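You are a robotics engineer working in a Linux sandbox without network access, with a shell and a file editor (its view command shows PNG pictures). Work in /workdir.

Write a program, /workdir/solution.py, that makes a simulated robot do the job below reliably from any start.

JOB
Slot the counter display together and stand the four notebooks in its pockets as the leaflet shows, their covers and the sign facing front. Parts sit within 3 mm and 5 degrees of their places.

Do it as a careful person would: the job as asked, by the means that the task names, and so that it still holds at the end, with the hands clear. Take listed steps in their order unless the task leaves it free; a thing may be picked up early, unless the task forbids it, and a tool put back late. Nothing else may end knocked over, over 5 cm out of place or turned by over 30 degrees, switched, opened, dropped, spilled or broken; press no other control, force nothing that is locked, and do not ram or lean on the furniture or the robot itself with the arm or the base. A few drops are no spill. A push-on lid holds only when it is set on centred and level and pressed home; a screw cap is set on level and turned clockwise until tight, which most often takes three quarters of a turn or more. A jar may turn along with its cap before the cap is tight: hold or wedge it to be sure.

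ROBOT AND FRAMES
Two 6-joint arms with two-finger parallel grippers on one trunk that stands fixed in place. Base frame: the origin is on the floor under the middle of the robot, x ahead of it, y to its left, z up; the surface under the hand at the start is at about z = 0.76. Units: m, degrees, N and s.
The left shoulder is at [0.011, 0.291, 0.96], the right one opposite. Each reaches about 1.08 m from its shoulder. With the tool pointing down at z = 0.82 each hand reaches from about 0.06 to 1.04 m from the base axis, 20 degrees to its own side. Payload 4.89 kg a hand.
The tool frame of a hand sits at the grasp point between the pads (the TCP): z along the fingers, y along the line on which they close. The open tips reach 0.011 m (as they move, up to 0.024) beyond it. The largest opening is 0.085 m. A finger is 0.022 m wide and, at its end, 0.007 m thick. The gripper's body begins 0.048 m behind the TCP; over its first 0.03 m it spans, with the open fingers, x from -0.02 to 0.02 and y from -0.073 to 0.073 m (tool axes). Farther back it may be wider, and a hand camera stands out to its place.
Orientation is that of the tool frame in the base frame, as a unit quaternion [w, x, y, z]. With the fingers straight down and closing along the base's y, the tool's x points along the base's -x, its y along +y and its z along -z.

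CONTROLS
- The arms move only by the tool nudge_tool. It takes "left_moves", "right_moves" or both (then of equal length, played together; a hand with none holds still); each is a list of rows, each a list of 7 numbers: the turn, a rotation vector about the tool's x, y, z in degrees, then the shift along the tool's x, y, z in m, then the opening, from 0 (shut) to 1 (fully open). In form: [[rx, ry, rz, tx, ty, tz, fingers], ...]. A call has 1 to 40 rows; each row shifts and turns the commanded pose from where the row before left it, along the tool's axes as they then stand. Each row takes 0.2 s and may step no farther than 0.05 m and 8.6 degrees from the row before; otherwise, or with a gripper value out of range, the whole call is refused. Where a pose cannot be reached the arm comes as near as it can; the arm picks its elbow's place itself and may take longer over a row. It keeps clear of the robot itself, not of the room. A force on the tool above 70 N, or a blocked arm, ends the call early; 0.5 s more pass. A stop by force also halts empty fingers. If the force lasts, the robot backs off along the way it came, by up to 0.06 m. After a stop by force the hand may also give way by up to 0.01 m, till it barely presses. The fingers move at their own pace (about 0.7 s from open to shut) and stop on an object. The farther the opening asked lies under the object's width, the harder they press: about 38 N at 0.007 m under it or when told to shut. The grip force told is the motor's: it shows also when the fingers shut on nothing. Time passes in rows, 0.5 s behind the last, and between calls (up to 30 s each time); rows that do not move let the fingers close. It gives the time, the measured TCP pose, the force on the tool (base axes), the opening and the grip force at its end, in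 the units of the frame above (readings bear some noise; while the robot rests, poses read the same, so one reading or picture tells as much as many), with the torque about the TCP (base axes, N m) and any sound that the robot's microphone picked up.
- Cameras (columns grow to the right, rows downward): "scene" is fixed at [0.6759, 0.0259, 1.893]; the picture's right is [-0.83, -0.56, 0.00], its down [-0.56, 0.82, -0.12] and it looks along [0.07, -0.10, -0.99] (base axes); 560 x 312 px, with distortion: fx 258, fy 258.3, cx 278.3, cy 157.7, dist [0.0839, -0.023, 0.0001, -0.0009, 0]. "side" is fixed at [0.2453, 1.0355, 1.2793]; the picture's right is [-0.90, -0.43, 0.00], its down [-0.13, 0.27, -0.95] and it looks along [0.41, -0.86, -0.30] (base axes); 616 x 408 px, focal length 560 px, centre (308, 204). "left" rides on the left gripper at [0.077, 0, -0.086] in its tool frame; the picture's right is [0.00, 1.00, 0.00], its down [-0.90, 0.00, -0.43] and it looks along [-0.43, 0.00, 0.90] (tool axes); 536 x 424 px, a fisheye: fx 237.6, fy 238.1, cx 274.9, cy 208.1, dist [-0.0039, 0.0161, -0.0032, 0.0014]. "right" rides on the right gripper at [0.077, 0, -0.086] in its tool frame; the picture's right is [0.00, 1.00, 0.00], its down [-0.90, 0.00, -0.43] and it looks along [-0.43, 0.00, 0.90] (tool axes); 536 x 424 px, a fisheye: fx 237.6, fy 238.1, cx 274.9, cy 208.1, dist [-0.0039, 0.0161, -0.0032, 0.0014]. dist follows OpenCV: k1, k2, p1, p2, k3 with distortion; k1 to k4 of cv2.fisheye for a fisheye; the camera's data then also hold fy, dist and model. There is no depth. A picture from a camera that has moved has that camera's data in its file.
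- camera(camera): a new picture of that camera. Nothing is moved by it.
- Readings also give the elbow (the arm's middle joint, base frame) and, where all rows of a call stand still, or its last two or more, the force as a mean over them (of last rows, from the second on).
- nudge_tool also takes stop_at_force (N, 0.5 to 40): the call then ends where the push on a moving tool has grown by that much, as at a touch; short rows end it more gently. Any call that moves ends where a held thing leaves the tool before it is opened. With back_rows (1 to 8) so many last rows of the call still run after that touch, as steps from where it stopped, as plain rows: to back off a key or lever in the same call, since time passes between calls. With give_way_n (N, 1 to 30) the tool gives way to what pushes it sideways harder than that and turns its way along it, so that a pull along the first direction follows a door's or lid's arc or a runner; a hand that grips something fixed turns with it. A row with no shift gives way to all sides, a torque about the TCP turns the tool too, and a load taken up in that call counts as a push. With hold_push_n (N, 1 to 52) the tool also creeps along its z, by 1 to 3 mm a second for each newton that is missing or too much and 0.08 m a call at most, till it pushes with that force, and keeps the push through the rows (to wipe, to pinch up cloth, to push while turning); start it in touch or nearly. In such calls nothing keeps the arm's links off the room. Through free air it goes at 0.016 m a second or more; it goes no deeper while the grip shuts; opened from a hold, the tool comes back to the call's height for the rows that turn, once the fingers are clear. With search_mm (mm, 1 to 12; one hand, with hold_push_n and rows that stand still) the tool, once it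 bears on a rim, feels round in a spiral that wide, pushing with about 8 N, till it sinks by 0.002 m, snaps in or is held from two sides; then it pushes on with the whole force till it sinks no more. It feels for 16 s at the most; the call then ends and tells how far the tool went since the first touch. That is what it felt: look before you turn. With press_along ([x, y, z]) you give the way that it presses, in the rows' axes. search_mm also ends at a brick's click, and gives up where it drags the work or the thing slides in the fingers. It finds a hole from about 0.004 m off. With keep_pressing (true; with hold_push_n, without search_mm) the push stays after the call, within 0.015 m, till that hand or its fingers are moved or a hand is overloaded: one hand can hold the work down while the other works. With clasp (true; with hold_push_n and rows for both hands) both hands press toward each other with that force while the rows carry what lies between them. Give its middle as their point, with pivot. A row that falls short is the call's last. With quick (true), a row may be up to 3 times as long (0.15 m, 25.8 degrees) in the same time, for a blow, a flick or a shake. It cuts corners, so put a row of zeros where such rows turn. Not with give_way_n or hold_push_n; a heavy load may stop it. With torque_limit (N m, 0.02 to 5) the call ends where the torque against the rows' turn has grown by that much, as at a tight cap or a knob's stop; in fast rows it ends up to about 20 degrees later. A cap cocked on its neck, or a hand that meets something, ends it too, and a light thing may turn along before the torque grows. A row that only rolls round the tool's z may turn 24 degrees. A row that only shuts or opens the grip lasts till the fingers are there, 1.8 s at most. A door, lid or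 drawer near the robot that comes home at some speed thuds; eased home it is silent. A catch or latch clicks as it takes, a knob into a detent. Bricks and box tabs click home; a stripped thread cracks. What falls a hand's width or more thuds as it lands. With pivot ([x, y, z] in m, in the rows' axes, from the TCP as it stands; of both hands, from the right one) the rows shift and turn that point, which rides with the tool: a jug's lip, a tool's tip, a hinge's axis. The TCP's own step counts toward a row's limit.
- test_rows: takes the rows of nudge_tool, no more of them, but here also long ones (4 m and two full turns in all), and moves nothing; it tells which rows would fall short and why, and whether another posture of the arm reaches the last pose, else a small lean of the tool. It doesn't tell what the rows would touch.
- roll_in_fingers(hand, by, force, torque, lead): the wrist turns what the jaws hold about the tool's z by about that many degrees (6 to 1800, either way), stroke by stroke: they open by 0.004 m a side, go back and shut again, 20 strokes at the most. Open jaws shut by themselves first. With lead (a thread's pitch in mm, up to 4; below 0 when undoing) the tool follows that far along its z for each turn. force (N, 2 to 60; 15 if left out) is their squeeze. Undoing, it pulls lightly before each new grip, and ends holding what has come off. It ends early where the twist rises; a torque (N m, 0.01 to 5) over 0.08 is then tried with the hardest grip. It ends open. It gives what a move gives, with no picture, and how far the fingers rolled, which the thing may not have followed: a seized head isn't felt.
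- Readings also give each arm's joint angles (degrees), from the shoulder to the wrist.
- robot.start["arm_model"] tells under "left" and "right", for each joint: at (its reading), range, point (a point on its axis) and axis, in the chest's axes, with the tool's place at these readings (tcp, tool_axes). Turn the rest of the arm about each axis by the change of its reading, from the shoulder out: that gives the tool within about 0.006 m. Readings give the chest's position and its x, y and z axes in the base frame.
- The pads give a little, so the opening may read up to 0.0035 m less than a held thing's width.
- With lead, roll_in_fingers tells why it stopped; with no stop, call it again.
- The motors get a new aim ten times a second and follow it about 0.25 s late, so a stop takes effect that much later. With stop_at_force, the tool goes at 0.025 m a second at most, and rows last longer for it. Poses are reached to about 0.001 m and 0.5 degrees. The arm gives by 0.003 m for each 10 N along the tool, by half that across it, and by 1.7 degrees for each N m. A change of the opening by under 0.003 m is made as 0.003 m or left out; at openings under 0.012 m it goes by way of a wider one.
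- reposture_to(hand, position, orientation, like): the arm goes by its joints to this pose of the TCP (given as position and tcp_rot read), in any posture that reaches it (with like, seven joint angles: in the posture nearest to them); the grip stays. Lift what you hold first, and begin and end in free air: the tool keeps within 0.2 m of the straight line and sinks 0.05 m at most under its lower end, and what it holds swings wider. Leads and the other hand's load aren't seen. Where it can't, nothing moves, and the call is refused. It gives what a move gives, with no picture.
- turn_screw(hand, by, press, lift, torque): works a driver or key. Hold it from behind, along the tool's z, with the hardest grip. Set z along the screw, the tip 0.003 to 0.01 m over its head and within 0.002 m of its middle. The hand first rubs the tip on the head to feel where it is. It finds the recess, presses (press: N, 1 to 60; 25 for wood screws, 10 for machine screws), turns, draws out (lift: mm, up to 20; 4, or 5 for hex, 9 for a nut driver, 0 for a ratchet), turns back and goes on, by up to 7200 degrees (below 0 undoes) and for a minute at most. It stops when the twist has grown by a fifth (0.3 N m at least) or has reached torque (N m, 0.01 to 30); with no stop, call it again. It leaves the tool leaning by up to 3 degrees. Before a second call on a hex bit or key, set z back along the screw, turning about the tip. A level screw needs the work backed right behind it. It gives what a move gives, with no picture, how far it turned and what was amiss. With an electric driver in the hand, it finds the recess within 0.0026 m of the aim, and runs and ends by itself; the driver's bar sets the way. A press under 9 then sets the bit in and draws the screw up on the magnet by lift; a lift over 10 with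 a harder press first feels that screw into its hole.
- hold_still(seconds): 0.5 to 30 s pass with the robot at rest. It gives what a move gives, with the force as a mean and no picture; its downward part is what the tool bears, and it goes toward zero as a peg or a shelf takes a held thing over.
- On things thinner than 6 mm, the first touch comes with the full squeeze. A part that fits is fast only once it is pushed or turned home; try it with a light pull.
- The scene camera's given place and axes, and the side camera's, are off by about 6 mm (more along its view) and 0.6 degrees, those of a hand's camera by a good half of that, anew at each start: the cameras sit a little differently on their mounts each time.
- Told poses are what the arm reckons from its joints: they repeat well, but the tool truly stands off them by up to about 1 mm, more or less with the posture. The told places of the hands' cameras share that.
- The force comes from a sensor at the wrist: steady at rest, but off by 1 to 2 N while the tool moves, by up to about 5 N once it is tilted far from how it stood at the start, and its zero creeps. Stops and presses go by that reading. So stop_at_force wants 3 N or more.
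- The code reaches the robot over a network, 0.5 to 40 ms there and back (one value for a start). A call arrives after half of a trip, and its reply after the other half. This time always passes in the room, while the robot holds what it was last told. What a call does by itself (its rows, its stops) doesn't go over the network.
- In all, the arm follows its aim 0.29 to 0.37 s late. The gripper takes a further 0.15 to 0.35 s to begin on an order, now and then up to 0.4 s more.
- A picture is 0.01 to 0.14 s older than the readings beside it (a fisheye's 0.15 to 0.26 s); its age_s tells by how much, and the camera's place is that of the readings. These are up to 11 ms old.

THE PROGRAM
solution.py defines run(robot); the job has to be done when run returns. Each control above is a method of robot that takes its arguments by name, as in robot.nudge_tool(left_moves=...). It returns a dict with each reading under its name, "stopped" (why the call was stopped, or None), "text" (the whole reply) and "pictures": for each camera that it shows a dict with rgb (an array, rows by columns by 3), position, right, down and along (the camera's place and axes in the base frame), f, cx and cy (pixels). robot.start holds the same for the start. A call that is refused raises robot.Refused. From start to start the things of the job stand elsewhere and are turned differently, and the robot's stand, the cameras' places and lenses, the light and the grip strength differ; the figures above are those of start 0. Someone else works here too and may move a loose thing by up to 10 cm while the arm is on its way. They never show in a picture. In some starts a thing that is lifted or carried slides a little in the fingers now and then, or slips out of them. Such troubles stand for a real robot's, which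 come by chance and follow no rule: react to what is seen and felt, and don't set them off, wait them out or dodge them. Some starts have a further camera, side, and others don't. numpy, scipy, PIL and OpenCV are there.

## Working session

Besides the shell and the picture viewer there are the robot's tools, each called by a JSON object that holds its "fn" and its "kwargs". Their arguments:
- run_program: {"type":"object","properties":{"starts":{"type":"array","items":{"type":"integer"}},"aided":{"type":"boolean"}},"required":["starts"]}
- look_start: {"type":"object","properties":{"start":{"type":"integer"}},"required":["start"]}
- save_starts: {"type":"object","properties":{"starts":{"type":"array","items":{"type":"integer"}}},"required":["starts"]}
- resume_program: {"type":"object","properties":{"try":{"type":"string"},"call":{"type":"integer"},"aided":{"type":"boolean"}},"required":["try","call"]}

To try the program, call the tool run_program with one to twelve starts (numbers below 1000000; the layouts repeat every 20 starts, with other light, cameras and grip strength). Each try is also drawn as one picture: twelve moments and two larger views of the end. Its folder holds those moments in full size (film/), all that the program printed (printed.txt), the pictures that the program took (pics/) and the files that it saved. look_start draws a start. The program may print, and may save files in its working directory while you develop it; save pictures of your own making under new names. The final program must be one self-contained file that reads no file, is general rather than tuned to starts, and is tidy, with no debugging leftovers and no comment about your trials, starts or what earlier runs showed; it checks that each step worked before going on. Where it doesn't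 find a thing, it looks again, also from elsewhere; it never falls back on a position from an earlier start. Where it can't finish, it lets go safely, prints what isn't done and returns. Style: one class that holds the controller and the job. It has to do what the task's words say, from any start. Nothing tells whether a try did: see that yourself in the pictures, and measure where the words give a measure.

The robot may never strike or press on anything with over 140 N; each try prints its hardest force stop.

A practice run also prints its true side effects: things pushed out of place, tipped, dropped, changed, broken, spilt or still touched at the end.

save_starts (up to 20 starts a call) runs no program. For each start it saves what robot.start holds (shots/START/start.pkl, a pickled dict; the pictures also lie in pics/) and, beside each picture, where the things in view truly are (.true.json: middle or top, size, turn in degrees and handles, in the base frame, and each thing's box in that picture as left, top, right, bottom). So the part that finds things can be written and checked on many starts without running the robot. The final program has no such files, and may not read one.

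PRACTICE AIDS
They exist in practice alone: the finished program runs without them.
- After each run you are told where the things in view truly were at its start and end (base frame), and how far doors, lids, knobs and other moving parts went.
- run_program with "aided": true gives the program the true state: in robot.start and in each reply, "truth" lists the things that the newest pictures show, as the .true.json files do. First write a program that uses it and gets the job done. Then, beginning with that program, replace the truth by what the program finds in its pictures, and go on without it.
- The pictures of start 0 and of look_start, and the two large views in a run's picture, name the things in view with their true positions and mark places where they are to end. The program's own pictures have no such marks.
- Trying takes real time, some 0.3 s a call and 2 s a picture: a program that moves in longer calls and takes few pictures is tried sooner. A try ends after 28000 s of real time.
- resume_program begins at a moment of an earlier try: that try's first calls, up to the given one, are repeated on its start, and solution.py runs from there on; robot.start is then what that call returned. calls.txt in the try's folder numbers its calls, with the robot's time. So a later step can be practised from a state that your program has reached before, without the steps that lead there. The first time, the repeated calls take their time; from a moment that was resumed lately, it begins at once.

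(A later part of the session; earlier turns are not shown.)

```bash
cd /workdir && cat src/d_ctl.py
```

```text
# ---------------------------------------------------------------- the controller and the job

CAMERA_AIM = unit(np.array([-0.3, 0.0, 0.95]))
FINGER_ROOM = 13 * MM
LEAST_ROOM = 8.4 * MM
FAIR_MATCH = 0.45
GOOD_MATCH = 0.55
DETOUR_COST = 0.6
ATTEMPTS = 4
AIM_GAINS = np.repeat((0.6, 0.3), 3)
NOWHERE = np.array([[0.0, 0.0, -9.0, 0.0]])
STILL = np.eye(4)[None]
NoWay = LookupError


class DisplayBuilder:
    """Drives both arms and builds the display. A step that fails raises RuntimeError."""

    def __init__(self, robot):
        self.robot = robot
        self.reading = robot.start
        self.troubles = (RuntimeError, NoWay, robot.Refused)
        chest = frame(robot.start["chest position"], np.array(robot.start["chest axes"]).T)
        self.arms = {hand: arm_geometry(robot.start["arm_model"][hand], chest) for hand in HANDS}
        self.aim = {hand: self.tool(hand) for hand in HANDS}
        self.opening = {hand: FULL_GAP for hand in HANDS}
        self.held = {hand: None for hand in HANDS}
        self.mounts = {hand: Record(pose=np.eye(4), on=None) for hand in HANDS}
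        self.cameras = {hand: inverse(self.tool(hand)) @ camera_pose(robot.start["pictures"][hand])
                        for hand in HANDS}
        self.poor_views = []
        self.table = TABLE
        self.bodies = []
        self.build_kit()

    def build_kit(self):
        """The base, the racks, and the parts with their seats in the racks and in the display.

        A seat has the part's pose in it, the height at which the part enters it, the play that
        the part has there, and whether its mouth has to be felt for. A snug seat also has the
        height under which the part stands by itself, and the spots to press it home on."""
        def body(name, shape, **more):
            return Record(name=name, shape=shape, on=None, pose=np.eye(4), support=0.0, **more)

        def seat(on, pose, mouth, play, narrow=False, firm=2.5, spots=()):
            return Record(on=on, pose=pose, mouth=mouth * MM, hover=(mouth + 20) * MM, play=play,
                          narrow=narrow, firm=firm * MM, spots=[np.array(spot) * MM for spot in spots])

        def rack(name, heading, half_width, half_length, height, rows, half_gap):
            made = body(name, rack_shape(half_width, half_length, height, rows, half_gap), heading=heading)
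            made.seats = [seat(made, shift(0, y * MM, RACK_FLOOR * MM), height - RACK_FLOOR,
                               spread((1.5, 0.3, 0.2), (1.2, 0.1, 0.2)), narrow=True) for y in rows]
            return made

        def part(name, shape, start, home):
            made = body(name, shape, seat=start, home=home, grasps=face_grasps(shape),
                        thickness=2 * shape.high[1], done=False)
            made.on, made.pose = start.on, start.pose
            return made

        self.base = base = body("base", base_shape(), heading=0)
        self.racks = [rack("panel rack", -90, 85, 99, 30, (-75, -25, 25, 75), 2.5),
                      rack("notebook rack", -90, 50, 99, 43, (-75, -25, 25, 75), 4),
                      rack("cheek rack", 0, 33, 64, 26, (-40, 0, 40), 2.5)]
        panel_seats, notebook_seats, cheek_seats = (made.seats for made in self.racks)
        cheek, across, close = cheek_shape(), turn("z", -90), spread(0.3, (0.7, 0.2, 0.2))
        cheeks = [part(name + " cheek", cheek, start,
                       seat(base, shift(0, y * MM, (BASE_TOP - TAB) * MM), TAB, close, narrow=True,
                            firm=8, spots=[(19, 0, 96)]))
                  for name, start, y in zip(("left", "middle", "right"), cheek_seats[::-1], CHEEK_PLACES)]
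        panels = [part(name, panel_shape(name), start,
                       seat(base, shift(CHEEK_SLOTS[name][0] * MM, 0, BASE_TOP * MM) @ across, mouth, close,
                            firm=CHEEK_SLOTS[name][1] - 10,
                            spots=[(x, 0, PANEL_HEIGHTS[name]) for x in (-80, 80)]))
                  for name, start, mouth in zip(PANEL_HEIGHTS, panel_seats, (47, 59, 71, 80))]
        notebooks = {colour: part(colour + " notebook", notebook_shape(colour), start,
                                  seat(base, frame(np.array(POCKETS[colour]) * MM) @ across, mouth,
                                       spread((1.5, 1.5, 0.3), (2, 0.3, 1))))
                     for colour, start, mouth in zip(("green", "purple", "red", "orange"), notebook_seats,
                                                     (80, 75, 80, 75))}
        self.parts = cheeks + panels[:3] + [notebooks[colour] for colour in POCKETS] + panels[3:]

    # ------------------------------------------------------------ readings

    def tool(self, hand):
        axes = Rotation.from_quat(np.roll(self.reading[hand + "_tcp_rot"], -1)).as_matrix()
        return frame(self.reading[hand + "_position"], axes)

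    def joints(self, hand):
        return np.array(self.reading[hand + "_joint angles"])[self.arms[hand].used] * DEG

    def gap(self, hand):
        return float(np.clip(self.reading[hand + "_finger_gap"], 0, FULL_GAP))

    def force(self, hand):
        return np.array(self.reading[hand + "_ft_force"])

    def robot_balls(self, hand, tool=None, gap=None):
        """Balls of an arm and its hand, as they stand or with the tool at another pose."""
        arm = self.arms[hand]
        joints = self.joints(hand)[None] if tool is None else solve_joints(arm, tool[None])[0]
        tool = self.tool(hand) if tool is None else tool
        balls = gripper_balls(round(self.gap(hand), 3) if gap is None else gap)
        return np.concatenate([placed(tool, balls), forward(arm, joints)[1][0]])

    def in_the_way(self, hand, tool, gap):
        """The balls of the robot that may hide things from a hand's camera."""
        own = gripper_balls(round(gap, 3))
        own = placed(tool, own[own[:, 0] < 0.05])
        return np.concatenate([own + (0, 0, 0, MM), self.robot_balls(OTHER[hand]) + (0, 0, 0, 2 * MM)])

    def look(self, hand):
        picture = self.robot.camera(camera=hand)["pictures"][hand]
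        return make_view(picture, self.mounts[hand], self.in_the_way(hand, self.tool(hand), self.gap(hand)))

    def imagine(self, hand, tool):
        """The view, without a picture, that an open hand would have from a pose."""
        return Record(lens=self.robot.start["pictures"][hand], told=tool @ self.cameras[hand],
                      mount=self.mounts[hand], slack=np.eye(4), balls=self.in_the_way(hand, tool, FULL_GAP))

    # ------------------------------------------------------------ motion

    def send(self, hand, poses, **options):
        """Move through poses, one row each; give the reason if the robot stopped early.

        Rows count from the robot's commanded pose, which aim follows with the readings' help."""
        opening = min(1.0, self.opening[hand] / FULL_GAP)
        for first in range(0, len(poses), 40):
            rows, at = [], self.aim[hand]
            for pose in poses[first:first + 40]:
                step = to_step(inverse(at) @ pose)
                rows.append([float(value) for value in (*step[3:] / DEG, *step[:3], opening)])
                at = pose
            self.reading = self.robot.nudge_tool(**{hand + "_moves": rows}, **options)
            stopped, tool = self.reading["stopped"], self.tool(hand)
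            if stopped and "row's line" in stopped:
                way = unit(at[:3, 3] - self.aim[hand][:3, 3])
                at = frame(at[:3, 3] + way * (way @ (tool - at)[:3, 3]), at[:3, :3])
            elif stopped:
                at = tool
            elif first + 40 >= len(poses):
                error = to_step(inverse(at) @ tool)
                at = at @ to_pose(error * np.where(np.abs(error) > spread(2, 0.8), 1, AIM_GAINS))
            self.aim[hand] = at
            if self.held[hand]:
                self.held[hand].part.pose = tool @ self.held[hand].pose
            if stopped:
                return stopped
        return None

    def line(self, hand, goal, step=0.02, rest=2, **options):
        """Move straight to a pose."""
        start = self.aim[hand]
        distance, angle = apart(start, goal)
        count = int(np.ceil(max(distance / step, angle / 5, 1e-6)))
        poses = [between(start, goal, (i + 1) / count) for i in range(count)]
        return self.send(hand, poses + [goal] * rest, **options)

    def set_fingers(self, hand, opening):
        if abs(opening - self.opening[hand]) > MM:
            self.opening[hand] = opening
            self.send(hand, [self.aim[hand]] * 3)

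    def clearances(self, hand, joints, gap, other, ignore=None):
        """For each set of joint angles, the distances from the arm and its load to each body,
        the table, the leaflet behind the base, and the other arm's balls."""
        carried, hold = gripper_balls(gap), self.held[hand]
        if hold:
            rim = hold.part.shape.skin[np.abs(hold.part.shape.skin[:, 1, 1]) < 0.5, 0]
            points = np.concatenate([rim[::2], hold.part.shape.skin[::23, 0]])
            carried, ignore = np.r_[carried, placed(hold.pose, np.insert(points, 3, 2 * MM, 1))], hold.part
        tools, links = forward(self.arms[hand], joints)
        balls = np.concatenate([placed(tools, carried), links], 1)
        x, y, z = np.moveaxis(carry(inverse(self.base.pose), balls[..., :3]), -1, 0)
        leaflet = np.max([(0.135 + 0.45 * z - x) * 0.9, np.abs(y) - 0.27, z - 0.3], 0)
        return np.stack([body_clearance(balls, body) for body in self.bodies if body is not ignore]
                        + [(z - balls[..., 3]).min(1), (leaflet - balls[..., 3]).min(1),
                           ball_clearance(balls, other) / 2], 1)

    def route(self, hand, goal, gap):
        """Joint angles of the corners of a free way from where the hand is to the goal.

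        The way keeps a margin from everything, which may shrink toward an end that is tight."""
        arm, other = self.arms[hand], self.robot_balls(OTHER[hand])
        poses = np.array([self.aim[hand], goal])
        ends = solve_joints(arm, poses)[0]
        at_ends = self.clearances(hand, ends, gap, other)
        at_ends -= 0.2 * np.abs(at_ends) + MM

        def free(joints):
            away = cdist(forward(arm, joints)[0][:, :3, 3], poses[:, :3, 3])
            needed = np.minimum(0.02, (at_ends + 0.08 * away[..., None]).min(1))
            return np.all(self.clearances(hand, joints, gap, other) >= needed, 1)

        def free_between(first, last):
            line = np.linspace(first, last, 2 + int(np.linalg.norm((first - last) * LEVERS) / 0.008))
            return free(line[len(line) // 8::4]).all() and free(line).all()

        def samples(count=60):
            chance = np.random.default_rng(0)
            for size in (0.5, 0.8, 1, 0.3) * 4:
                share = np.clip(chance.uniform(-0.5, 1.5, (count, 1)), 0, 1)
                tools = forward(arm, ends[0] + share * (ends[1] - ends[0]))[0]
                ways = chance.normal((-0.04, 0, 0.1), (0.1, 0.14, 0.07), (count, 3))
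                tools[:, :3, 3] += size * ways * (chance.random((count, 3)) < (0.5, 0.5, 0.9))
                turns = size * chance.normal(0, 0.3, (count, 3)) * (chance.random((count, 1)) < 0.3)
                joints, ease = solve_joints(arm, tools @ to_pose(np.c_[0 * turns, turns]))
                yield from joints[(ease > 8) & free(joints)]

        way = list(ends) if free_between(*ends) else find_way(*ends, samples(), free_between)
        if way is None:
            raise NoWay(f"the {hand} hand finds no free way")
        return way

    def travel(self, hand, goal, opening=None, **options):
        """Move round obstacles to a pose, slowing at the corners and setting the fingers on the way."""
        opening = self.opening[hand] if opening is None else opening
        pace = 0.025 if self.held[hand] else 0.036
        for _ in range(3):
            distance, angle = apart(self.aim[hand], goal)
            if distance < 0.5 * MM and angle < 0.2:
                break
            corners = self.route(hand, goal, round(max(self.gap(hand), opening), 3))
            poses = []
            for first, last in zip(corners, corners[1:]):
                fine = forward(self.arms[hand], np.linspace(first, last, 9))[0]
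                distance, angle = np.max(list(map(apart, fine[:-1], fine[1:])), 0) * 8
                count = int(max(distance / pace, angle / 6)) + 4
                speeds = np.minimum(3, np.minimum(np.arange(count) + 0.5, count - 0.5 - np.arange(count)))
                shares = np.cumsum(speeds)[:, None] / speeds.sum()
                poses += list(forward(self.arms[hand], first + shares * (last - first))[0])
            self.opening[hand] = opening
            stopped = self.send(hand, poses + [goal] * 3, **options)
            self.check_hold(hand)
            if stopped:
                raise RuntimeError(f"the {hand} hand was stopped on its way: {stopped}")
        if apart(self.aim[hand], goal)[0] > 5 * MM:
            raise NoWay(f"the {hand} hand does not reach its goal")
        self.set_fingers(hand, opening)

    def park(self, hand):
        self.travel(hand, shift(0.45, 0.36 * SIDE[hand], 1.12) @ DOWN)

    def check_hold(self, hand):
        hold = self.held[hand]
        if hold and abs(self.gap(hand) - hold.part.thickness) > 2.5 * MM:
            self.held[hand] = None
            raise RuntimeError(f"the {hold.part.name} left the fingers")

    # ------------------------------------------------------------ looking

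    def viewpoints(self, hand, target, cost, others):
        """Free tool poses whose camera looks at the target, the cheapest first.

        cost is given the tool poses, the directions from the target to the camera, and the
        camera's distances. Places near a view that has just proved poor come late."""
        yaw, lean, side, distance = lattice(around(120, 15), np.arange(-60, 31, 10), around(45, 15),
                                            (0.19, 0.23, 0.28, 0.34)).T
        axes = Rotation.from_euler("ZYX", np.c_[yaw, lean, side], degrees=True).as_matrix()
        tools = np.tile(np.eye(4), (len(axes), 1, 1))
        tools[:, :3, :3] = axes @ DOWN[:3, :3]
        outward = -tools[:, :3, :3] @ CAMERA_AIM
        eyes = target + outward * distance[:, None]
        tools[:, :3, 3] = eyes - tools[:, :3, :3] @ self.cameras[hand][:3, 3]
        joints, ease = solve_joints(self.arms[hand], tools)
        costs = (cost(tools, outward, distance) + np.maximum(0, 30 - ease) / 60
                 + np.maximum(0, 65 * DEG - joints[:, 3]))
        for view in self.poor_views:
            costs += np.linalg.norm(eyes - view.told[:3, 3], axis=1) < 0.08
        for index in np.argsort(costs):
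            if ease[index] > 15 and self.clearances(hand, joints[index][None], FULL_GAP, others).min() > 0.025:
                yield tools[index]

    def go_to_first(self, hand, poses):
        """Go, with open fingers, to the first of the poses that the hand finds a way to."""
        for pose in islice(poses, 6):
            try:
                return self.travel(hand, pose, FULL_GAP)
            except NoWay:
                continue
        raise NoWay(f"the {hand} hand finds no place to look from")

    def look_at(self, hand, target, wish, distance):
        """Take a picture of a point, with the tool turned about as wished."""
        def cost(tools, _, distances):
            return turned(tools, wish) + 4 * np.abs(distances - distance)

        self.go_to_first(hand, self.viewpoints(hand, target, cost, self.robot_balls(OTHER[hand])))
        return self.look(hand)

    def find(self, views, body, near=None):
        """Search the table for the base or a rack with its parts; give how well it matches."""
        members = family(body, self.bodies)
        others = [other for other in self.bodies if all(other is not member for member in members)]
        spots = lattice(np.arange(0.45, 1.11, 0.015), np.arange(-0.7, 0.71, 0.015))
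        if near is not None:
            spots = spots[np.linalg.norm(spots - near[:2], axis=1) < 0.2]
        for other in others:
            probes = np.insert(spots, 2, TABLE + 4 * MM, 1)
            local = carry(inverse(other.pose), probes)
            spots = spots[np.min([solid_distance(block, local) for block in other.shape.solids], 0) > 0.015]
        points = np.concatenate([carry(inverse(body.pose) @ m.pose, m.shape.skin[:, 0]) for m in members])
        colours = np.concatenate([m.shape.colours for m in members])
        pick = np.nonzero(~np.isin(colours, ("white", "any")) & (points[:, 2] > 10 * MM))[0]
        pick = np.random.default_rng(0).permutation(pick)[:120]
        poses = np.tile(turn("z", body.heading), (len(spots), 1, 1))
        poses[:, :3, 3] = np.insert(spots, 2, TABLE, 1)
        rough = sum(look_up(view, view.tints, [view.names.index(c) for c in colours[pick]],
                            points[pick], poses).mean(1) for view in views)
        trials = []
        for _ in range(3):
            centre = spots[rough.argmax()]
            rough = np.where(np.linalg.norm(spots - centre, axis=1) < 0.08, -1, rough)
            for yaw in around(60, 12):
                relocate(body, shift(*centre, self.table) @ turn("z", body.heading + yaw), self.bodies)
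                steps = lattice(around(0.048, 0.008), around(0.048, 0.008), [0], [0], [0], [0])
                trials.append((search(views, body, self.bodies, steps, coarse=True), body.pose))
        results = []
        for _, pose in sorted(trials, key=lambda trial: -trial[0])[:5]:
            relocate(body, pose, self.bodies)
            self.shuffle(views, body, 0.012, 9, coarse=True)
            results.append((self.shuffle(views, body, 0.004, 3), body.pose))
        score, pose = max(results, key=lambda result: result[0])
        relocate(body, pose, self.bodies)
        return score

    def shuffle(self, views, body, reach, angle, coarse=False):
        """Search about the present place of a thing that stands on the table."""
        steps = lattice(around(reach, reach / 3), around(reach, reach / 3), [0], [0], [0],
                        around(angle, angle / 3) * DEG)
        return search(views, body, self.bodies, steps, coarse=coarse)

    def freedoms(self, body):
        """How far a thing on the table, and each part in it, may be from where it is expected."""
        heading = np.arctan2(body.pose[1, 0], body.pose[0, 0]) / DEG
        level = shift(*body.pose[:2, 3], self.table) @ turn("z", heading)
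        return ([(body, spread((5, 5, 1), (0.15, 0.15, 3)), level)]
                + [(part, part.seat.play, part.seat.pose) for part in family(body, self.bodies)[1:]])

    def match(self, views, members):
        return agreement(views, members, self.bodies, STILL).mean()

    def locate(self, views, body):
        """Bring the place of the base or a rack up to date; tell whether the views show it."""
        members = family(body, self.bodies)
        before = [member.pose for member in members]
        for effort in range(3):
            if effort == 1:
                self.shuffle(views, body, 0.012, 6, coarse=True)
            elif effort == 2:
                self.find(views, body, near=body.pose[:3, 3])
            self.shuffle(views, body, 0.003, 0.9)
            refine(views, members, self.bodies, self.freedoms(body))
            if self.match(views, members) > GOOD_MATCH:
                return True
            for member, pose in zip(members, before):
                member.pose = pose
        return False

    def survey(self):
        """Find the base and the racks from above, from further places if need be."""
        for hand in HANDS:
            start = self.aim[hand]
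            self.line(hand, frame(np.r_[start[:2, 3], max(1.15, start[2, 3])], start[:3, :3]), 0.03, 0)
        missing = [self.base] + self.racks
        for x, y, lean in ((0.58, 0.24, -10), (0.65, 0.4, 0), (0.5, 0.15, -20)):
            for hand in HANDS:
                self.line(hand, shift(x, y * SIDE[hand], 1.15) @ turn("y", lean) @ DOWN, 0.03, 4)
            views = [self.look(hand) for hand in HANDS]
            for body in list(missing):
                members = family(body, self.parts)
                self.bodies += members
                if self.find(views, body) > FAIR_MATCH:
                    missing = [other for other in missing if other is not body]
                else:
                    del self.bodies[-len(members):]
            if not missing:
                return views
        raise RuntimeError("not found: " + ", ".join(body.name for body in missing))

    def calibrate(self, hand):
        """Work out how the camera sits on the hand from several views of the base."""
        base, mount, views = self.base, self.mounts[hand], []
        side = SIDE[hand]
        for yaw, lean, tilt in ((0, 0, 0), (0, -35, 0), (-70 * side, -10, 0), (-20 * side, 0, -30 * side),
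                                (0, 10, 20 * side), (60 * side, 0, 0)):
            wish = turn("z", yaw) @ turn("y", lean) @ turn("x", tilt) @ DOWN
            views.append(self.look_at(hand, carry(base.pose, (0, 0, BASE_TOP * MM)), wish, 0.22))
        self.shuffle(views, base, 0.009, 2, coarse=True)
        level = frame(np.r_[base.pose[:2, 3], TABLE], base.pose[:3, :3])
        free = [(mount, spread(4, 0.4), np.eye(4)), (base, spread((10, 10, 2), (0.1, 0.1, 2)), level)]
        refine(views, [base], self.bodies, free, (8, 6, 4, 3))
        free += [(view, spread(0.3, 0.05), np.eye(4)) for view in views]
        refine(views, [base], self.bodies, free, (2, 1.5, 1.5))
        if base.support < 0.5:
            mount.pose = np.eye(4)
            self.find(views[-1:], base, near=base.pose[:3, 3])
            raise RuntimeError(f"the {hand} camera does not see the base clearly")
        self.table = base.pose[2, 3]
        self.park(hand)

    # ------------------------------------------------------------ choosing a grasp

    def stand_off(self, part, grasp):
        """The tool pose, in the part's frame, from which the open fingers slide onto it."""
        skin = carry(inverse(grasp), part.shape.skin[:, 0])
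        depth = 0.024 - skin[np.abs(skin[:, 0]) < 0.016, 2].min()
        return grasp @ shift(z=-depth - 0.012)

    def sweep(self, part, pose, grasp, rise):
        """Tool poses on the way onto a part at a pose, and up with it."""
        tool, stand_off = pose @ grasp, pose @ self.stand_off(part, grasp)
        return np.array([between(tool, stand_off, share) for share in (0, 0.25, 0.5, 1)]
                        + [shift(z=rise * share) @ tool for share in (0.3, 0.6, 1)])

    def plan_grasp(self, part, seat):
        """The hand and the grasp that serve best both where the part is and in the given seat."""
        grasps, shares = part.grasps
        goal, rise, gap = seat.on.pose @ seat.pose, part.seat.hover, part.thickness + FINGER_ROOM
        plain = (3 * np.maximum(0, 0.65 - shares) + 0.5 * np.arccos(-grasps[:, 2, 2].clip(-1, 1))
                 + 0.5 * np.abs(grasps[:, 0, 3]) / part.shape.high[0])
        costs = []
        for hand in HANDS:
            stations = (part.pose, shift(z=rise) @ part.pose, goal, shift(z=seat.hover) @ goal)
            solved = [solve_joints(self.arms[hand], station @ grasps) for station in stations]
            ease = np.min([ease for _, ease in solved], 0)
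            roll = np.max([np.abs(joints[:, 5]) for joints, _ in solved], 0)
            cost = plain + np.maximum(0, 35 - ease) / 25 + 0.03 * roll ** 2
            cost += 0.2 * (SIDE[hand] * (part.pose[1, 3] - goal[1, 3]) < 0)
            costs.append(np.where((ease > 10) & (grasps[:, 2, 2] < 0.01), cost, np.inf))
        costs = np.concatenate(costs)
        order = np.argsort(costs)[:np.isfinite(costs).sum()]
        others = [body for body in self.bodies if body is not part]
        best = Record(cost=np.inf)
        for first in range(0, len(order), 100):
            batch = order[first:first + 100]
            if costs[batch[0]] > best.cost:
                break
            room = np.full(len(batch), 8 * MM)
            for pose in (part.pose, goal):
                balls = placed(pose @ grasps[batch % len(grasps)], gripper_balls(gap))
                for body in others:
                    if np.linalg.norm(body.pose[:2, 3] - pose[:2, 3]) < 0.35:
                        room = np.minimum(room, body_clearance(balls, body, 8 * MM))
            for index, least in zip(batch, room):
                if least > 3 * MM and costs[index] + 60 * (8 * MM - least) < best.cost:
                    hand, grasp = HANDS[index // len(grasps)], grasps[index % len(grasps)]
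                    tools = np.concatenate([self.sweep(part, part.pose, grasp, rise),
                                            self.sweep(part, goal, grasp, seat.hover)])
                    joints, ease = solve_joints(self.arms[hand], tools)
                    found = self.clearances(hand, joints, gap, NOWHERE, part).min(0)
                    least = min(least, found[:-2].min(), found[-2] + 0.03)
                    cost = costs[index] + 60 * (8 * MM - least)
                    if least > 3 * MM and ease.min() > 10 and cost < best.cost:
                        best = Record(cost=cost, hand=hand, grasp=grasp)
        return best
```

```bash
cd /workdir && cat src/e_job.py
```

```text
    def plan_detour(self, part):
        """A move within the part's rack that makes the part easier to take, if one is worth it."""
        best = Record(cost=self.plan_grasp(part, part.home).cost - DETOUR_COST, mover=None)
        if best.cost < 0 or part.on is self.base:
            return best
        neighbours = family(part.on, self.bodies)[1:]
        free = [seat for seat in part.on.seats if all(other.seat is not seat for other in neighbours)]
        for mover in neighbours if free else ():
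            cost = self.plan_grasp(mover, free[0]).cost
            before = mover.seat, mover.pose
            mover.seat, mover.pose = free[0], part.on.pose @ free[0].pose
            cost += self.plan_grasp(part, part.home).cost
            mover.seat, mover.pose = before
            if cost < best.cost:
                best = Record(cost=cost, mover=mover, seat=free[0])
        return best

    # ------------------------------------------------------------ taking a part

    def post_watch(self, hand, seat):
        """Bring the other hand to where it sees the held part's face as the part enters the seat.

        A tall part is watched from further off and more squarely."""
        hold, goal, watcher = self.held[hand], seat.on.pose @ seat.pose, OTHER[hand]
        tools = self.sweep(hold.part, goal, inverse(hold.pose), seat.hover)[[0, 3, 6]]
        others = np.concatenate([self.robot_balls(hand, tool) for tool in tools])
        extra = max(0.0, 1.5 * hold.part.shape.high[2] - 0.23)

        def cost(tools, outward, distances):
            return (2 * np.abs(outward[:, 2] - 0.55 + 2 * extra) + 4 * np.abs(distances - 0.23 - extra)
                    + 3 * np.maximum(0, 0.7 - np.abs(outward @ goal[:3, 1])) + 0.3 * turned(tools, DOWN))

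        target = goal[:3, 3] + UP * (seat.mouth + 0.01 + extra)
        tools = list(islice(self.viewpoints(watcher, target, cost, others), 60))
        costs = [vagueness(self.imagine(watcher, tool), hold.part, self.bodies) * (1 + rank / 120)
                 for rank, tool in enumerate(tools)]
        self.go_to_first(watcher, (tools[index] for index in np.argsort(costs)))

    def approach(self, part, seat):
        """Bring a hand before the part, following the part if it has been moved."""
        for _ in range(5):
            plan = self.plan_grasp(part, seat)
            if not np.isfinite(plan.cost):
                raise RuntimeError(f"no grasp brings the {part.name} to its place")
            hand, grasp, planned = plan.hand, plan.grasp, part.pose
            tool = planned @ grasp
            self.park(OTHER[hand])
            view = self.look_at(hand, tool[:3, 3] - 0.03 * UP, tool, 0.28)
            if not self.locate([view], part.on):
                self.seek(hand, part.on)
            if apart(planned, part.pose)[0] > 0.012:
                continue
            planned, above = part.pose, self.aim[hand]
            self.set_fingers(hand, part.thickness + FINGER_ROOM)
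            self.travel(hand, planned @ self.stand_off(part, grasp), stop_at_force=12)
            if self.locate([self.look(hand)], part.on) and apart(planned, part.pose)[0] < 5 * MM:
                return hand, grasp
            self.travel(hand, above, stop_at_force=12)
        raise RuntimeError(f"the {part.name} is not where the hand can take it")

    def seek(self, hand, body):
        """Look for the base or a rack from higher up and from other sides."""
        for yaw, lean in ((0, 0), (-40 * SIDE[hand], -20), (30 * SIDE[hand], -30)):
            view = self.look_at(hand, body.pose[:3, 3], turn("z", yaw) @ turn("y", lean) @ DOWN, 0.34)
            if self.locate([view], body):
                return
        raise RuntimeError(f"the {body.name} is not to be found")

    def grip(self, part, seat):
        """Close a hand on a part; give that hand."""
        hand, grasp = self.approach(part, seat)
        stand_off = part.pose @ self.stand_off(part, grasp)
        self.line(hand, stand_off, 0.006)
        blocked = self.line(hand, part.pose @ grasp, 0.005, stop_at_force=6)
        if not blocked:
            self.set_fingers(hand, 0.0)
        if blocked or abs(self.gap(hand) - part.thickness) > 2 * MM:
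            self.set_fingers(hand, part.thickness + FINGER_ROOM)
            self.line(hand, stand_off, 0.01)
            raise RuntimeError(f"the fingers missed the {part.name}")
        self.held[hand] = Record(part=part, grasp=grasp, pose=inverse(grasp))
        part.on = None
        return hand

    def pick(self, part, seat):
        """Take a part and lift it clear; give the hand that holds it."""
        hand = self.grip(part, seat)
        self.line(hand, shift(z=part.seat.hover) @ self.aim[hand], 0.004)
        self.check_hold(hand)
        return hand

    # ------------------------------------------------------------ setting a part

    def measure_hold(self, hand, seat):
        """Measure, with both cameras, how the held part stands to what it is to be set in."""
        hold, holder = self.held[hand], seat.on
        part = hold.part
        views = own, watching = self.look(hand), self.look(OTHER[hand])
        self.check_hold(hand)
        if self.match(views, family(holder, self.bodies)) < FAIR_MATCH and not self.locate(views, holder):
            self.seek(OTHER[hand], holder)
            raise RuntimeError(f"the {holder.name} is not where it was")
        for reach, angle in ((0, 0), (6 * MM, 4), (0.024, 24)):
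            if reach:
                steps = lattice(around(reach, reach / 6), [0], around(reach, reach / 6), [0],
                                around(angle, angle / 8) * DEG, [0])
                search(views, part, self.bodies, steps, inverse(hold.pose), coarse=True)
            free = self.freedoms(holder) + [(part, spread((5, 0.5, 5), (0.3, 4, 0.3)), part.pose),
                                            (watching, spread(1.5, 0.3), np.eye(4))]
            refine(views, family(holder, self.bodies) + [part], self.bodies, free, (4, 3, 2, 1.5, 1.5))
            if part.support > 0.55 and agreement([watching], [part], self.bodies, STILL)[1, 0] > 0.33:
                hold.pose = inverse(self.tool(hand)) @ part.pose
                return
            part.pose = self.tool(hand) @ hold.pose
        self.poor_views.append(watching)
        raise RuntimeError(f"the {part.name} does not show in the fingers")

    def offset(self, part, seat, height=0.0):
        """How far the ends of the part's foot are from their places: along, across and in height."""
        foot = np.outer((-1, 1), (part.shape.high[0], 0, 0))
        goal = seat.on.pose @ seat.pose @ shift(z=height)
        return np.abs(carry(inverse(goal) @ part.pose, foot) - foot).max(0)

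    def height(self, part, seat):
        return (inverse(seat.on.pose @ seat.pose) @ part.pose)[2, 3]

    def over(self, hand, seat, height, aside=(0, 0)):
        """The tool pose that has the held part at a height over its seat."""
        return seat.on.pose @ seat.pose @ shift(*aside, height) @ inverse(self.held[hand].pose)

    def align(self, hand, seat):
        """Bring the held part just over the mouth of its seat."""
        part, height = self.held[hand].part, seat.mouth + 3 * MM
        for _ in range(6):
            self.measure_hold(hand, seat)
            off = self.offset(part, seat, height)
            if np.all(off < (1.5 * MM, 1.0 * MM, 2.5 * MM)):
                return
            if np.hypot(*off[:2]) > 8 * MM:
                self.travel(hand, self.over(hand, seat, seat.hover))
            else:
                self.line(hand, self.over(hand, seat, height), 0.005, stop_at_force=6)
        if np.any(off > 3 * MM):
            raise RuntimeError(f"the {part.name} does not come over its place")

    def lower(self, hand, seat, level, force):
        """Let the held part down to a level in its seat, or till it bears that force."""
        part, start = self.held[hand].part, self.aim[hand]
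        height = self.height(part, seat)
        levels = [height]
        while levels[-1] > level or len(levels) < 2:
            careful = levels[-1] > seat.mouth - 4 * MM or levels[-1] < 3 * MM
            levels.append(levels[-1] - (1 if careful else 2.5) * MM)
        self.send(hand, [shift(z=step - height) @ start for step in levels[1:]], stop_at_force=force)
        self.check_hold(hand)

    def enter(self, hand, seat):
        """Bring the held part's foot into the mouth of its seat, feeling for it if need be."""
        part = self.held[hand].part
        self.lower(hand, seat, seat.mouth - 8 * MM, 4)
        if seat.narrow and self.height(part, seat) > seat.mouth - 2.5 * MM:
            down = [float(value) for value in -self.aim[hand][2, :3]]
            self.send(hand, [self.aim[hand]] * 2, hold_push_n=10, search_mm=2.5, press_along=down)
            self.check_hold(hand)
        return self.height(part, seat) < seat.mouth - 2.5 * MM

    def push_in(self, hand, seat):
        """Push the held part into a snug seat till it would stand by itself."""
        part = self.held[hand].part
        for force in (13, 21):
            if self.height(part, seat) > MM:
                self.lower(hand, seat, -(4 + 0.7 * force) * MM, force)
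            if self.height(part, seat) < seat.firm:
                return True
        self.measure_hold(hand, seat)
        return self.height(part, seat) < seat.firm

    def get_past(self, hand, seat):
        """Step round the top of a wall that the held part has landed on, and back to the middle."""
        part = self.held[hand].part
        landed = self.height(part, seat)
        for aside in np.array([(2.5, 0), (-2.5, 0), (0, 1.5), (0, -1.5)]) * MM:
            self.line(hand, self.over(hand, seat, landed + 7 * MM, aside), 0.003, stop_at_force=6)
            self.lower(hand, seat, landed - 11 * MM, 4)
            if self.height(part, seat) < landed - 8 * MM:
                self.line(hand, self.over(hand, seat, self.height(part, seat)), stop_at_force=4)
                return True
        return False

    def let_down(self, hand, seat):
        """Let the held part down onto the floor of a loose seat."""
        part = self.held[hand].part
        for _ in range(3):
            self.lower(hand, seat, -8 * MM, 4)
            if self.height(part, seat) < seat.firm:
                return True
            if seat.narrow or not self.get_past(hand, seat):
                break
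        return False

    def insert(self, hand, seat):
        part = self.held[hand].part
        self.travel(hand, self.over(hand, seat, seat.hover))
        self.post_watch(hand, seat)
        sink = self.push_in if seat.spots else self.let_down
        for _ in range(3):
            self.align(hand, seat)
            if self.enter(hand, seat) and sink(hand, seat):
                return
            rise = seat.mouth + 6 * MM - self.height(part, seat)
            if self.line(hand, shift(z=rise) @ self.aim[hand], 0.003, stop_at_force=4) and seat.spots:
                return
        raise RuntimeError(f"the {part.name} does not go into the {seat.on.name}")

    def release(self, hand, seat):
        hold = self.held[hand]
        part = hold.part
        self.held[hand] = None
        part.on, part.seat = seat.on, seat
        self.set_fingers(hand, part.thickness + LEAST_ROOM)
        away = self.aim[hand] @ inverse(hold.grasp) @ self.stand_off(part, hold.grasp)
        self.line(hand, away @ shift(z=-0.01), 0.005, 3, stop_at_force=4)

    def pressing_poses(self, hand, part, rise):
        """Tool poses that set the lowest edge of the shut finger tips across the part's spots."""
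        spots = carry(part.seat.on.pose @ part.seat.pose, np.array(part.seat.spots))
        for lean, yaw in lattice((-10, -25, -40, -55), (-35, -20, -55)):
            tool = turn("z", yaw * SIDE[hand]) @ turn("y", lean) @ DOWN @ shift(-0.011, 0, -finger_tip(0))
            tools = np.array([frame(spot + UP * height) @ tool for height in (0, rise) for spot in spots])
            joints, ease = solve_joints(self.arms[hand], tools)
            if ease.min() > 20 and self.clearances(hand, joints, 0.0, NOWHERE, part).min() > 4 * MM:
                return tools[:len(spots)]
        raise NoWay(f"the {hand} hand cannot press on the {part.name}")

    def press(self, hand, tool, start, level, force):
        """Press from one height over a tool pose to another; give the height that is left."""
        self.travel(hand, shift(z=start) @ tool, 0.0)
        self.line(hand, shift(z=level) @ tool, 0.003, 0, stop_at_force=force)
        left = (self.tool(hand) - tool)[2, 3]
        self.line(hand, shift(z=start) @ tool, 0.01, 0)
        return left

    def press_home(self, hand, part):
        """Press a part down, end by end in short stages, till it stands on the base."""
        height = max(0.0, self.height(part, part.seat))
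        start, levels = 2 * height + 0.015, np.arange(height - 8 * MM, 0, -8 * MM)
        tools = self.pressing_poses(hand, part, start)
        self.park(OTHER[hand])
        for level, force in [(level, 20) for level in levels] + [(-0.02, 14), (-0.025, 26), (-0.03, 40)]:
            heights = [self.press(hand, tool, start, level, force) for tool in tools]
            if level < 0 and max(heights) < 2 * MM:
                return
        raise RuntimeError(f"the {part.name} does not go home")

    def seated(self, views, part):
        """Whether the views show the part in its seat."""
        holder = part.seat.on
        part.pose = place = holder.pose @ part.seat.pose
        free = [entry for entry in self.freedoms(holder) if entry[0] is not part]
        free.append((part, spread((2, 2, 1), (3, 1, 2)), part.seat.pose))
        free += [(view, spread(1.5, 0.3), np.eye(4)) for view in views[1:]]
        refine(views, family(holder, self.bodies), self.bodies, free, (4, 3, 2, 1.5))
        place, middle = holder.pose @ part.seat.pose, frame((part.shape.low + part.shape.high) / 2)
        distance, angle = apart(place @ middle, part.pose @ middle)
        if part.support > 0.5 and distance < 2.8 * MM and angle < 4.5:
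            return True
        part.pose = place
        return False

    def confirm(self, hand, part):
        """Whether the part stands in its seat; it is looked at from several sides before a no."""
        holder = part.seat.on
        target = carry(holder.pose @ part.seat.pose, (0, 0, 0.6 * part.shape.high[2]))
        self.park(OTHER[hand])
        for yaw in (-35, 10, -65):
            wish = turn("z", yaw * SIDE[hand]) @ turn("y", -25) @ DOWN
            view = self.look_at(hand, target, wish, max(0.25, 1.5 * part.shape.high[2]))
            if self.locate([view], holder) and self.seated([view], part):
                return True
            self.poor_views.append(view)
        return False

    def retrieve(self, part, seat):
        raise NoWay(f"the {part.name} is lost")

    def move(self, part, seat):
        """Take a part to a seat, from where the last attempt left it, and check that it stands there."""
        hand = next((hand for hand in HANDS if self.held[hand]), None)
        if hand is None and part.on is None:
            self.retrieve(part, seat)
        if hand is None and part.seat is seat and seat.spots:
            hand = self.plan_grasp(part, seat).hand
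            self.seek(hand, seat.on)
        else:
            hand = hand or self.pick(part, seat)
            self.insert(hand, seat)
            self.release(hand, seat)
        if seat.spots:
            self.press_home(hand, part)
            part.pose = seat.on.pose @ seat.pose
        elif self.seated([self.look(hand), self.look(OTHER[hand])], part):
            return
        if not self.confirm(hand, part):
            raise RuntimeError(f"the {part.name} does not sit right")

    def persist(self, step, *arguments):
        """Carry out a step, with further attempts if it fails."""
        self.poor_views = []
        for attempts_left in range(ATTEMPTS)[::-1]:
            try:
                return step(*arguments)
            except self.troubles as trouble:
                if not attempts_left:
                    raise
                print(f"{trouble}; trying again")

    # ------------------------------------------------------------ the job

    def prepare(self):
        views = self.survey()
        for hand in HANDS:
            self.persist(self.calibrate, hand)
        for rack in self.racks:
            self.locate(views, rack)

    def build(self):
        self.prepare()
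        for part in self.parts:
            if part.done:
                continue
            detour = self.plan_detour(part)
            if detour.mover:
                self.persist(self.move, detour.mover, detour.seat)
            self.persist(self.move, part, part.home)
            part.done = True

    def put_down(self, hand):
        """Set the held part back where it came from, else on whatever is under it."""
        part = self.held[hand].part
        try:
            self.insert(hand, part.seat)
        except self.troubles:
            self.line(hand, shift(z=self.table - part.pose[2, 3]) @ self.aim[hand], 0.003, stop_at_force=4)
        if self.held[hand]:
            self.release(hand, part.seat)

    def withdraw(self):
        for hand in sorted(HANDS, key=lambda hand: not self.held[hand]):
            try:
                if self.held[hand]:
                    self.put_down(hand)
                self.park(hand)
            except self.troubles as trouble:
                print(trouble)

    def work(self):
        try:
            self.build()
        except self.troubles as trouble:
            print(f"Giving up: {trouble}.")
        self.withdraw()
        undone = [part.name for part in self.parts if not part.done]
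        print("Not in place: " + ", ".join(undone) if undone else "The display is complete.")


def run(robot):
    DisplayBuilder(robot).work()
```

```bash
cd /workdir && cat src/z_dbg.py build.py t_plan.py
```

```text
# ================================================================ DEBUG APPENDIX (not in the final program)
import os, pickle, sys, time, traceback
np.set_printoptions(precision=2, suppress=True, linewidth=200)
LOG = []


def all_bodies(J):
    return [J.base] + J.racks + J.parts


def all_seats(J):
    return [s for r in J.racks for s in r.seats] + [p.home for p in J.parts]


def dump_state(J):
    B, S = all_bodies(J), all_seats(J)
    idx = lambda L, x: next((i for i, y in enumerate(L) if y is x), None)
    return dict(bodies=[dict(pose=b.pose.copy(), on=idx(B, b.on), seat=idx(S, getattr(b, 'seat', None)), done=getattr(b, 'done', None)) for b in B],
                used=[idx(B, b) for b in J.bodies], table=J.table, aim=dict(J.aim), opening=dict(J.opening),
                held={h: v and dict(vars(v), part=idx(B, v.part)) for h, v in J.held.items()},
                mounts={h: m.pose.copy() for h, m in J.mounts.items()},
                reading={k: v for k, v in J.reading.items() if k not in ('pictures', 'truth')})


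def load_state(J, d):
    B, S = all_bodies(J), all_seats(J)
    for b, e in zip(B, d['bodies']):
        b.pose, b.on = e['pose'].copy(), None if e['on'] is None else B[e['on']]
        if e['done'] is not None:
            b.seat, b.done = None if e['seat'] is None else S[e['seat']], e['done']
    J.bodies = [B[i] for i in d['used']]
    J.table, J.aim, J.opening, J.reading = d['table'], dict(d['aim']), dict(d['opening']), d['reading']
    J.held = {h: v and Record(**dict(v, part=B[v['part']])) for h, v in d['held'].items()}
    for h in HANDS:
        J.mounts[h].pose = d['mounts'][h].copy()


def yaw_of(pose):
    return np.degrees(np.arctan2(pose[1, 0], pose[0, 0]))


def mmdeg(pose):
    s = to_step(pose)
    return '%s %s' % (s[:3] / MM, s[3:] / DEG)


class Spy:
    def __init__(self, robot):
        self.robot, self.start, self.Refused, self.n, self.truth, self.t = robot, robot.start, robot.Refused, 0, None, 0
        self.known = {}

    def __getattr__(self, name):
        def call(**k):
            r = getattr(self.robot, name)(**k)
            self.n += 1
            self.t = r.get('time', self.t)
            if r.get('truth'):
                self.truth = r['truth']
                for t in self.truth:
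                    if 'holder' in t['name'] or 'base' in t['name']:
                        old = self.known.get(t['name'], t)
                        if np.linalg.norm(np.subtract(t['centre'], old['centre'])) > 0.0035 or abs(t['yaw'] - old['yaw']) > 1.5:
                            LOG.append('[%3d %4.0fs] ### MOVED %s %s %s -> %s %s' % (self.n, self.t, t['name'], old['centre'], old['yaw'], t['centre'], t['yaw']))
                            print(LOG[-1])
                    self.known[t['name']] = t
            return r
        return call


class Debug(DisplayBuilder):
    depth, npic, ncase = 0, 0, 0

    def log(self, *a):
        line = '[%3d %4.0fs] ' % (self.robot.n, self.robot.t) + ' '.join(map(str, a))
        LOG.append(line)
        if '!!!' in line or line.endswith('END'):
            print(line[:200], flush=True)

    def case(self, kind, state, **more):
        self.ncase += 1
        pickle.dump(dict(kind=kind, before=state, after=dump_state(self), **more), open('case_%03d_%s.pkl' % (self.ncase, kind), 'wb'))

    def look(self, hand):
        view = super().look(hand)
        self.npic += 1
        view.index = self.npic
        lens = dict(view.lens, rgb=cv2.imencode('.png', view.lens['rgb'])[1])
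        pickle.dump(dict(lens=lens, hand=hand, balls=view.balls, truth=self.robot.truth), open('view_%03d.pkl' % self.npic, 'wb'))
        return view

    def send(self, hand, poses, **options):
        r = super().send(hand, poses, **options)
        e = inverse(poses[-1]) @ self.tool(hand)
        d, a = apart(poses[-1], self.tool(hand))
        lines = [l for l in self.reading['text'].split('\n') if l.split(':')[0] not in self.reading and l.strip()]
        if (r and not (options.get('stop_at_force') and 'changed by' in r and (self.held[hand] or not self.opening[hand]))) or (not r and (d > 2.5 * MM or a > 0.8)) or lines:
            self.log('  send', hand, len(poses), {k: v for k, v in options.items() if k != 'press_along'}, 'err', mmdeg(e), 'F', self.force(hand), 'gap %.1f' % (self.gap(hand) / MM), (r or '')[:110], [l[:200] for l in lines if not r or r not in l])
        return r

    def versus(self, body):
        if not self.robot.truth:
            return ''
        key = body.name.replace('rack', 'holder').split()
        c = carry(body.pose, (body.shape.low + body.shape.high) / 2)
        T = [t for t in self.robot.truth if key[-1] in t['name'] and (key[0] in t['name'] or key[-1] == 'cheek') and ('holder' in t['name']) == ('holder' in key)]
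        if not T:
            return ''
        t = min(T, key=lambda t: np.linalg.norm(c - t['centre']))
        return 'vs truth %s yaw %.1f tilt %s' % ((c - t['centre']) / MM, (yaw_of(body.pose) - t['yaw'] + 45) % 90 - 45, t.get('tilt'))

    def find(self, views, body, near=None):
        s = dump_state(self)
        r = super().find(views, body, near)
        self.case('find', s, views=[v.index for v in views], body=body.name, near=near)
        self.log('find', body.name, 'score %.2f' % r, body.pose[:3, 3] / MM, '%.1f' % yaw_of(body.pose), self.versus(body), 'case', self.ncase)
        return r

    def locate(self, views, body):
        s, p = dump_state(self), body.pose
        r = super().locate(views, body)
        self.case('locate', s, views=[v.index for v in views], body=body.name)
        m = family(body, self.bodies)
        self.log('locate', body.name, r, 'agree', agreement(views, m, self.bodies, np.eye(4)[None])[:, 0], 'sup', np.array([b.support for b in m]), 'moved', mmdeg(inverse(p) @ body.pose), self.versus(body), 'case', self.ncase)
        return r

    def calibrate(self, hand):
        s, n = dump_state(self), self.npic
        try:
            super().calibrate(hand)
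        finally:
            self.case('calibrate', s, views=list(range(n + 1, self.npic + 1)), hand=hand)
            self.log('calibrate', hand, mmdeg(self.mounts[hand].pose), 'base', self.base.pose[:3, 3] / MM, 'sup %.2f' % self.base.support, self.versus(self.base), 'case', self.ncase)

    def measure_hold(self, hand, seat):
        s, n, hold = dump_state(self), self.npic, self.held[hand]
        p, b = hold.pose, seat.on.pose
        try:
            super().measure_hold(hand, seat)
        finally:
            self.case('hold', s, views=list(range(n + 1, self.npic + 1)), hand=hand, seat=[i for i, x in enumerate(all_seats(self)) if x is seat][0])
            part = hold.part
            self.log('hold', part.name, 'vs seat', mmdeg(inverse(seat.on.pose @ seat.pose) @ part.pose), '| in hand', mmdeg(inverse(p) @ hold.pose), '| holder', mmdeg(inverse(b) @ seat.on.pose), 'sup %.2f %.2f' % (part.support, seat.on.support), 'case', self.ncase)

    def lower(self, hand, seat, level, force):
        f, part = self.force(hand), self.held[hand].part
        super().lower(hand, seat, level, force)
        self.log('lower', force, 'vs seat', mmdeg(inverse(seat.on.pose @ seat.pose) @ part.pose), 'dF', self.force(hand) - f)

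    def press(self, hand, spot, start, level, force):
        r = super().press(hand, spot, start, level, force)
        self.log('press y %.0f level %.0f force %d -> %.1f' % (spot[1, 3] / MM, level / MM, force, r / MM))
        return r

    def seated(self, views, part):
        s = dump_state(self)
        r = super().seated(views, part)
        self.case('seated', s, views=[v.index for v in views], body=part.name)
        self.log('seated', part.name, r, mmdeg(inverse(part.seat.on.pose @ part.seat.pose) @ part.pose), 'sup %.2f' % part.support, self.versus(part), 'case', self.ncase)
        return r

    def get_past(self, hand, seat):
        r = super().get_past(hand, seat)
        self.log('!!! get_past', r)
        return r

    def grip(self, part, seat):
        hand = super().grip(part, seat)
        g = self.held[hand].grasp
        self.log('grip', hand, 'x %d z %d lean %d flip %d' % (g[0, 3] / MM, (g[2, 3] - part.shape.high[2]) / MM, round(np.degrees(np.arctan2(g[0, 2], -g[2, 2]))), g[1, 1] < 0), 'gap %.1f force %s' % (self.gap(hand) / MM, self.reading[hand + '_grasp_force']))
        return hand

    def move(self, part, seat):
        pickle.dump(dump_state(self), open('state_%03d.pkl' % self.robot.n, 'wb'))
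        plan = self.plan_grasp(part, seat)
        g = getattr(plan, 'grasp', np.eye(4))
        self.log('=== MOVE', part.name, 'to', seat.on.name, getattr(plan, 'hand', None), 'x %d z %d lean %d flip %d cost %.2f' % (g[0, 3] / MM, (g[2, 3] - part.shape.high[2]) / MM, round(np.degrees(np.arctan2(g[0, 2], -g[2, 2]))), g[1, 1] < 0, plan.cost))
        try:
            return super().move(part, seat)
        except Exception as e:
            self.log('!!! FAIL', repr(e))
            raise


def guarded(J):
    try:
        J.work()
    except Exception:
        J.log(traceback.format_exc())
    pickle.dump(dump_state(J), open('state_end.pkl', 'wb'))
    try:
        J.robot.camera(camera='scene')
        T = J.robot.truth or []
        T = T + [t for k, t in J.robot.known.items() if all(u['name'] != k for u in T)]
        B = [t for t in T if t['name'] == 'display base']
        for p in J.parts if B else []:
            home = shift(*B[0]['centre'][:2], TABLE) @ turn('z', B[0]['yaw'] + 90) @ p.home.pose
            c = carry(home, (p.shape.low + p.shape.high) / 2)
            t = min(T, key=lambda t: np.linalg.norm(c - t['centre']) + (p.name.split()[-1] not in t['name']))
            J.log('final', p.name, t['name'], (t['centre'] - c) / MM, 'tilt', t.get('tilt'))
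    except Exception:
        print(traceback.format_exc())
    J.log('END')
    sys.stdout.flush()
    open('log.txt', 'w').write('\n'.join(LOG) + '\n')


def run(robot):
    pickle.dump({k: v for k, v in robot.start.items()}, open('start.pkl', 'wb'))
    guarded(Debug(Spy(robot)))


def resumed(robot, run, state):
    start = pickle.load(open('/workdir/runs/%s/start.pkl' % run, 'rb'))
    spy = Spy(robot)
    spy.start = start
    J = Debug(spy)
    pickle.dump(start, open('start.pkl', 'wb'))
    d = pickle.load(open('/workdir/runs/%s/%s' % (run, state), 'rb'))
    load_state(J, d.get('after', d))
    if state.startswith('state_') and state[6:9].isdigit():
        spy.n = int(state[6:9])
    return J
import sys,glob,pickle,os
core=''.join(open(f).read() for f in sorted(glob.glob('/workdir/src/[a-y]_*.py')))
if len(sys.argv)>1 and sys.argv[1]=='final': out=core
else:
    out=core+open('/workdir/src/z_dbg.py').read()
    if len(sys.argv)>1 and sys.argv[1]=='resume':
        run=os.path.basename(sorted(glob.glob('/workdir/runs/%s*'%sys.argv[2]))[-1])
        out+='\n\ndef run(robot):\n    J = resumed(robot, %r, %r)\n    J.prepare = lambda: None\n    guarded(J)\n'%(run,'state_%03d.pkl'%int(sys.argv[3]))
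        print(run)
    elif len(sys.argv)>1: out+='\n\n'+open(sys.argv[1]).read()
compile(out,'solution.py','exec'); open('/workdir/solution.py','w').write(out); print(len(out.splitlines()),'lines')
import time,sys,glob
exec(''.join(open(f).read() for f in sorted(glob.glob('src/[a-e]_*.py')))+open('devlib.py').read())
class Fake:
    Refused=KeyError
    """kinematic stand-in"""
    def __init__(s,d): s.start=d; s.state=dict(d); s.rows=0; s.calls=0; s.J=None; s.minease=99; s.minroom=1
    def nudge_tool(s,**k):
        s.calls+=1; J=s.J
        for h in HANDS:
            if h+'_moves' in k:
                T=J.aim[h].copy()
                for r in k[h+'_moves']:
                    assert np.linalg.norm(r[:3])<8.6 and np.linalg.norm(r[3:6])<0.05,r
                    T=T@to_pose(np.r_[r[3:6],np.array(r[:3])*DEG]); s.rows+=1
                    q,e=solve_joints(J.arms[h],T[None]); s.minease=min(s.minease,e[0])
                s.state[h+'_position']=T[:3,3]; s.state[h+'_tcp_rot']=np.roll(Rotation.from_matrix(T[:3,:3]).as_quat(),1)
                a=np.array(s.state[h+'_joint angles'],float); a[J.arms[h].used]=q[0]/DEG; s.state[h+'_joint angles']=a
                s.state[h+'_finger_gap']=max(r[6]*FULL_GAP,s.thick)
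        s.state['stopped']=None
        return dict(s.state)
class Blind(DisplayBuilder):
    def look(s,h): return Record()
    def locate(s,v,b): return True
    def measure_hold(s,h,seat):
        o=OTHER[h]; s.vague=vagueness(s.imagine(o,s.tool(o)),s.held[h].part,s.bodies); s.seen=sum(seen_edges(s.imagine(o,s.tool(o)),b,s.bodies)[3].sum() for b in family(seat.on,s.bodies))
    def seated(s,v,p): return True
    def lower(s,h,seat,level,force): super().lower(h,seat,max(level,0),force)
    def release(s,h,seat): s.robot.thick=0; super().release(h,seat)
    def pick(s,p,seat): s.robot.thick=p.thickness; return super().pick(p,seat)
def setup(i,cls=DisplayBuilder):
    d=load(f'shots/{i}/start.pkl'); F=Fake(d); J=cls(F); F.J=J; F.thick=0; R=true_racks(i)
    J.bodies=[J.base]+J.racks+J.parts
    for b in [J.base]+J.racks: relocate(b,R[b.name],J.bodies)
    return J
def desc(p,pl):
    g=pl.grasp
    return '%s%d,%d/%d%s c%.1f'%(pl.hand[0].upper(),g[0,3]/MM,(g[2,3]-p.shape.high[2])/MM,round(np.degrees(np.arctan2(g[0,2],-g[2,2]))),'f' if g[1,1]<0 else '',pl.cost)
if __name__=='__main__':
  for i in (map(int,sys.argv[1:]) if len(sys.argv)>1 else range(20)):
    t=time.time(); J=setup(i,Blind); out=''
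    try:
        for h in HANDS: J.line(h,shift(0.58,0.24*SIDE[h],1.15)@DOWN)
        for h in HANDS: J.park(h)
        for p in J.parts:
            d=J.plan_detour(p)
            if d.mover: out+=' [%s %s]'%(d.mover.name,desc(d.mover,J.plan_grasp(d.mover,d.seat))); J.move(d.mover,d.seat)
            out+=' '+desc(p,J.plan_grasp(p,p.home))+'|'
            J.move(p,p.home); out+='v%.2f/%d'%(J.vague,J.seen)
        for h in HANDS: J.park(h)
    except (RuntimeError,LookupError) as ex: out+=' FAIL %s %s'%(p.name,ex)
    print(i,J.base.pose[:2,3],out,'calls',J.robot.calls,'rows',J.robot.rows,'ease %.0f'%J.robot.minease,'%.0fs'%(time.time()-t))
```

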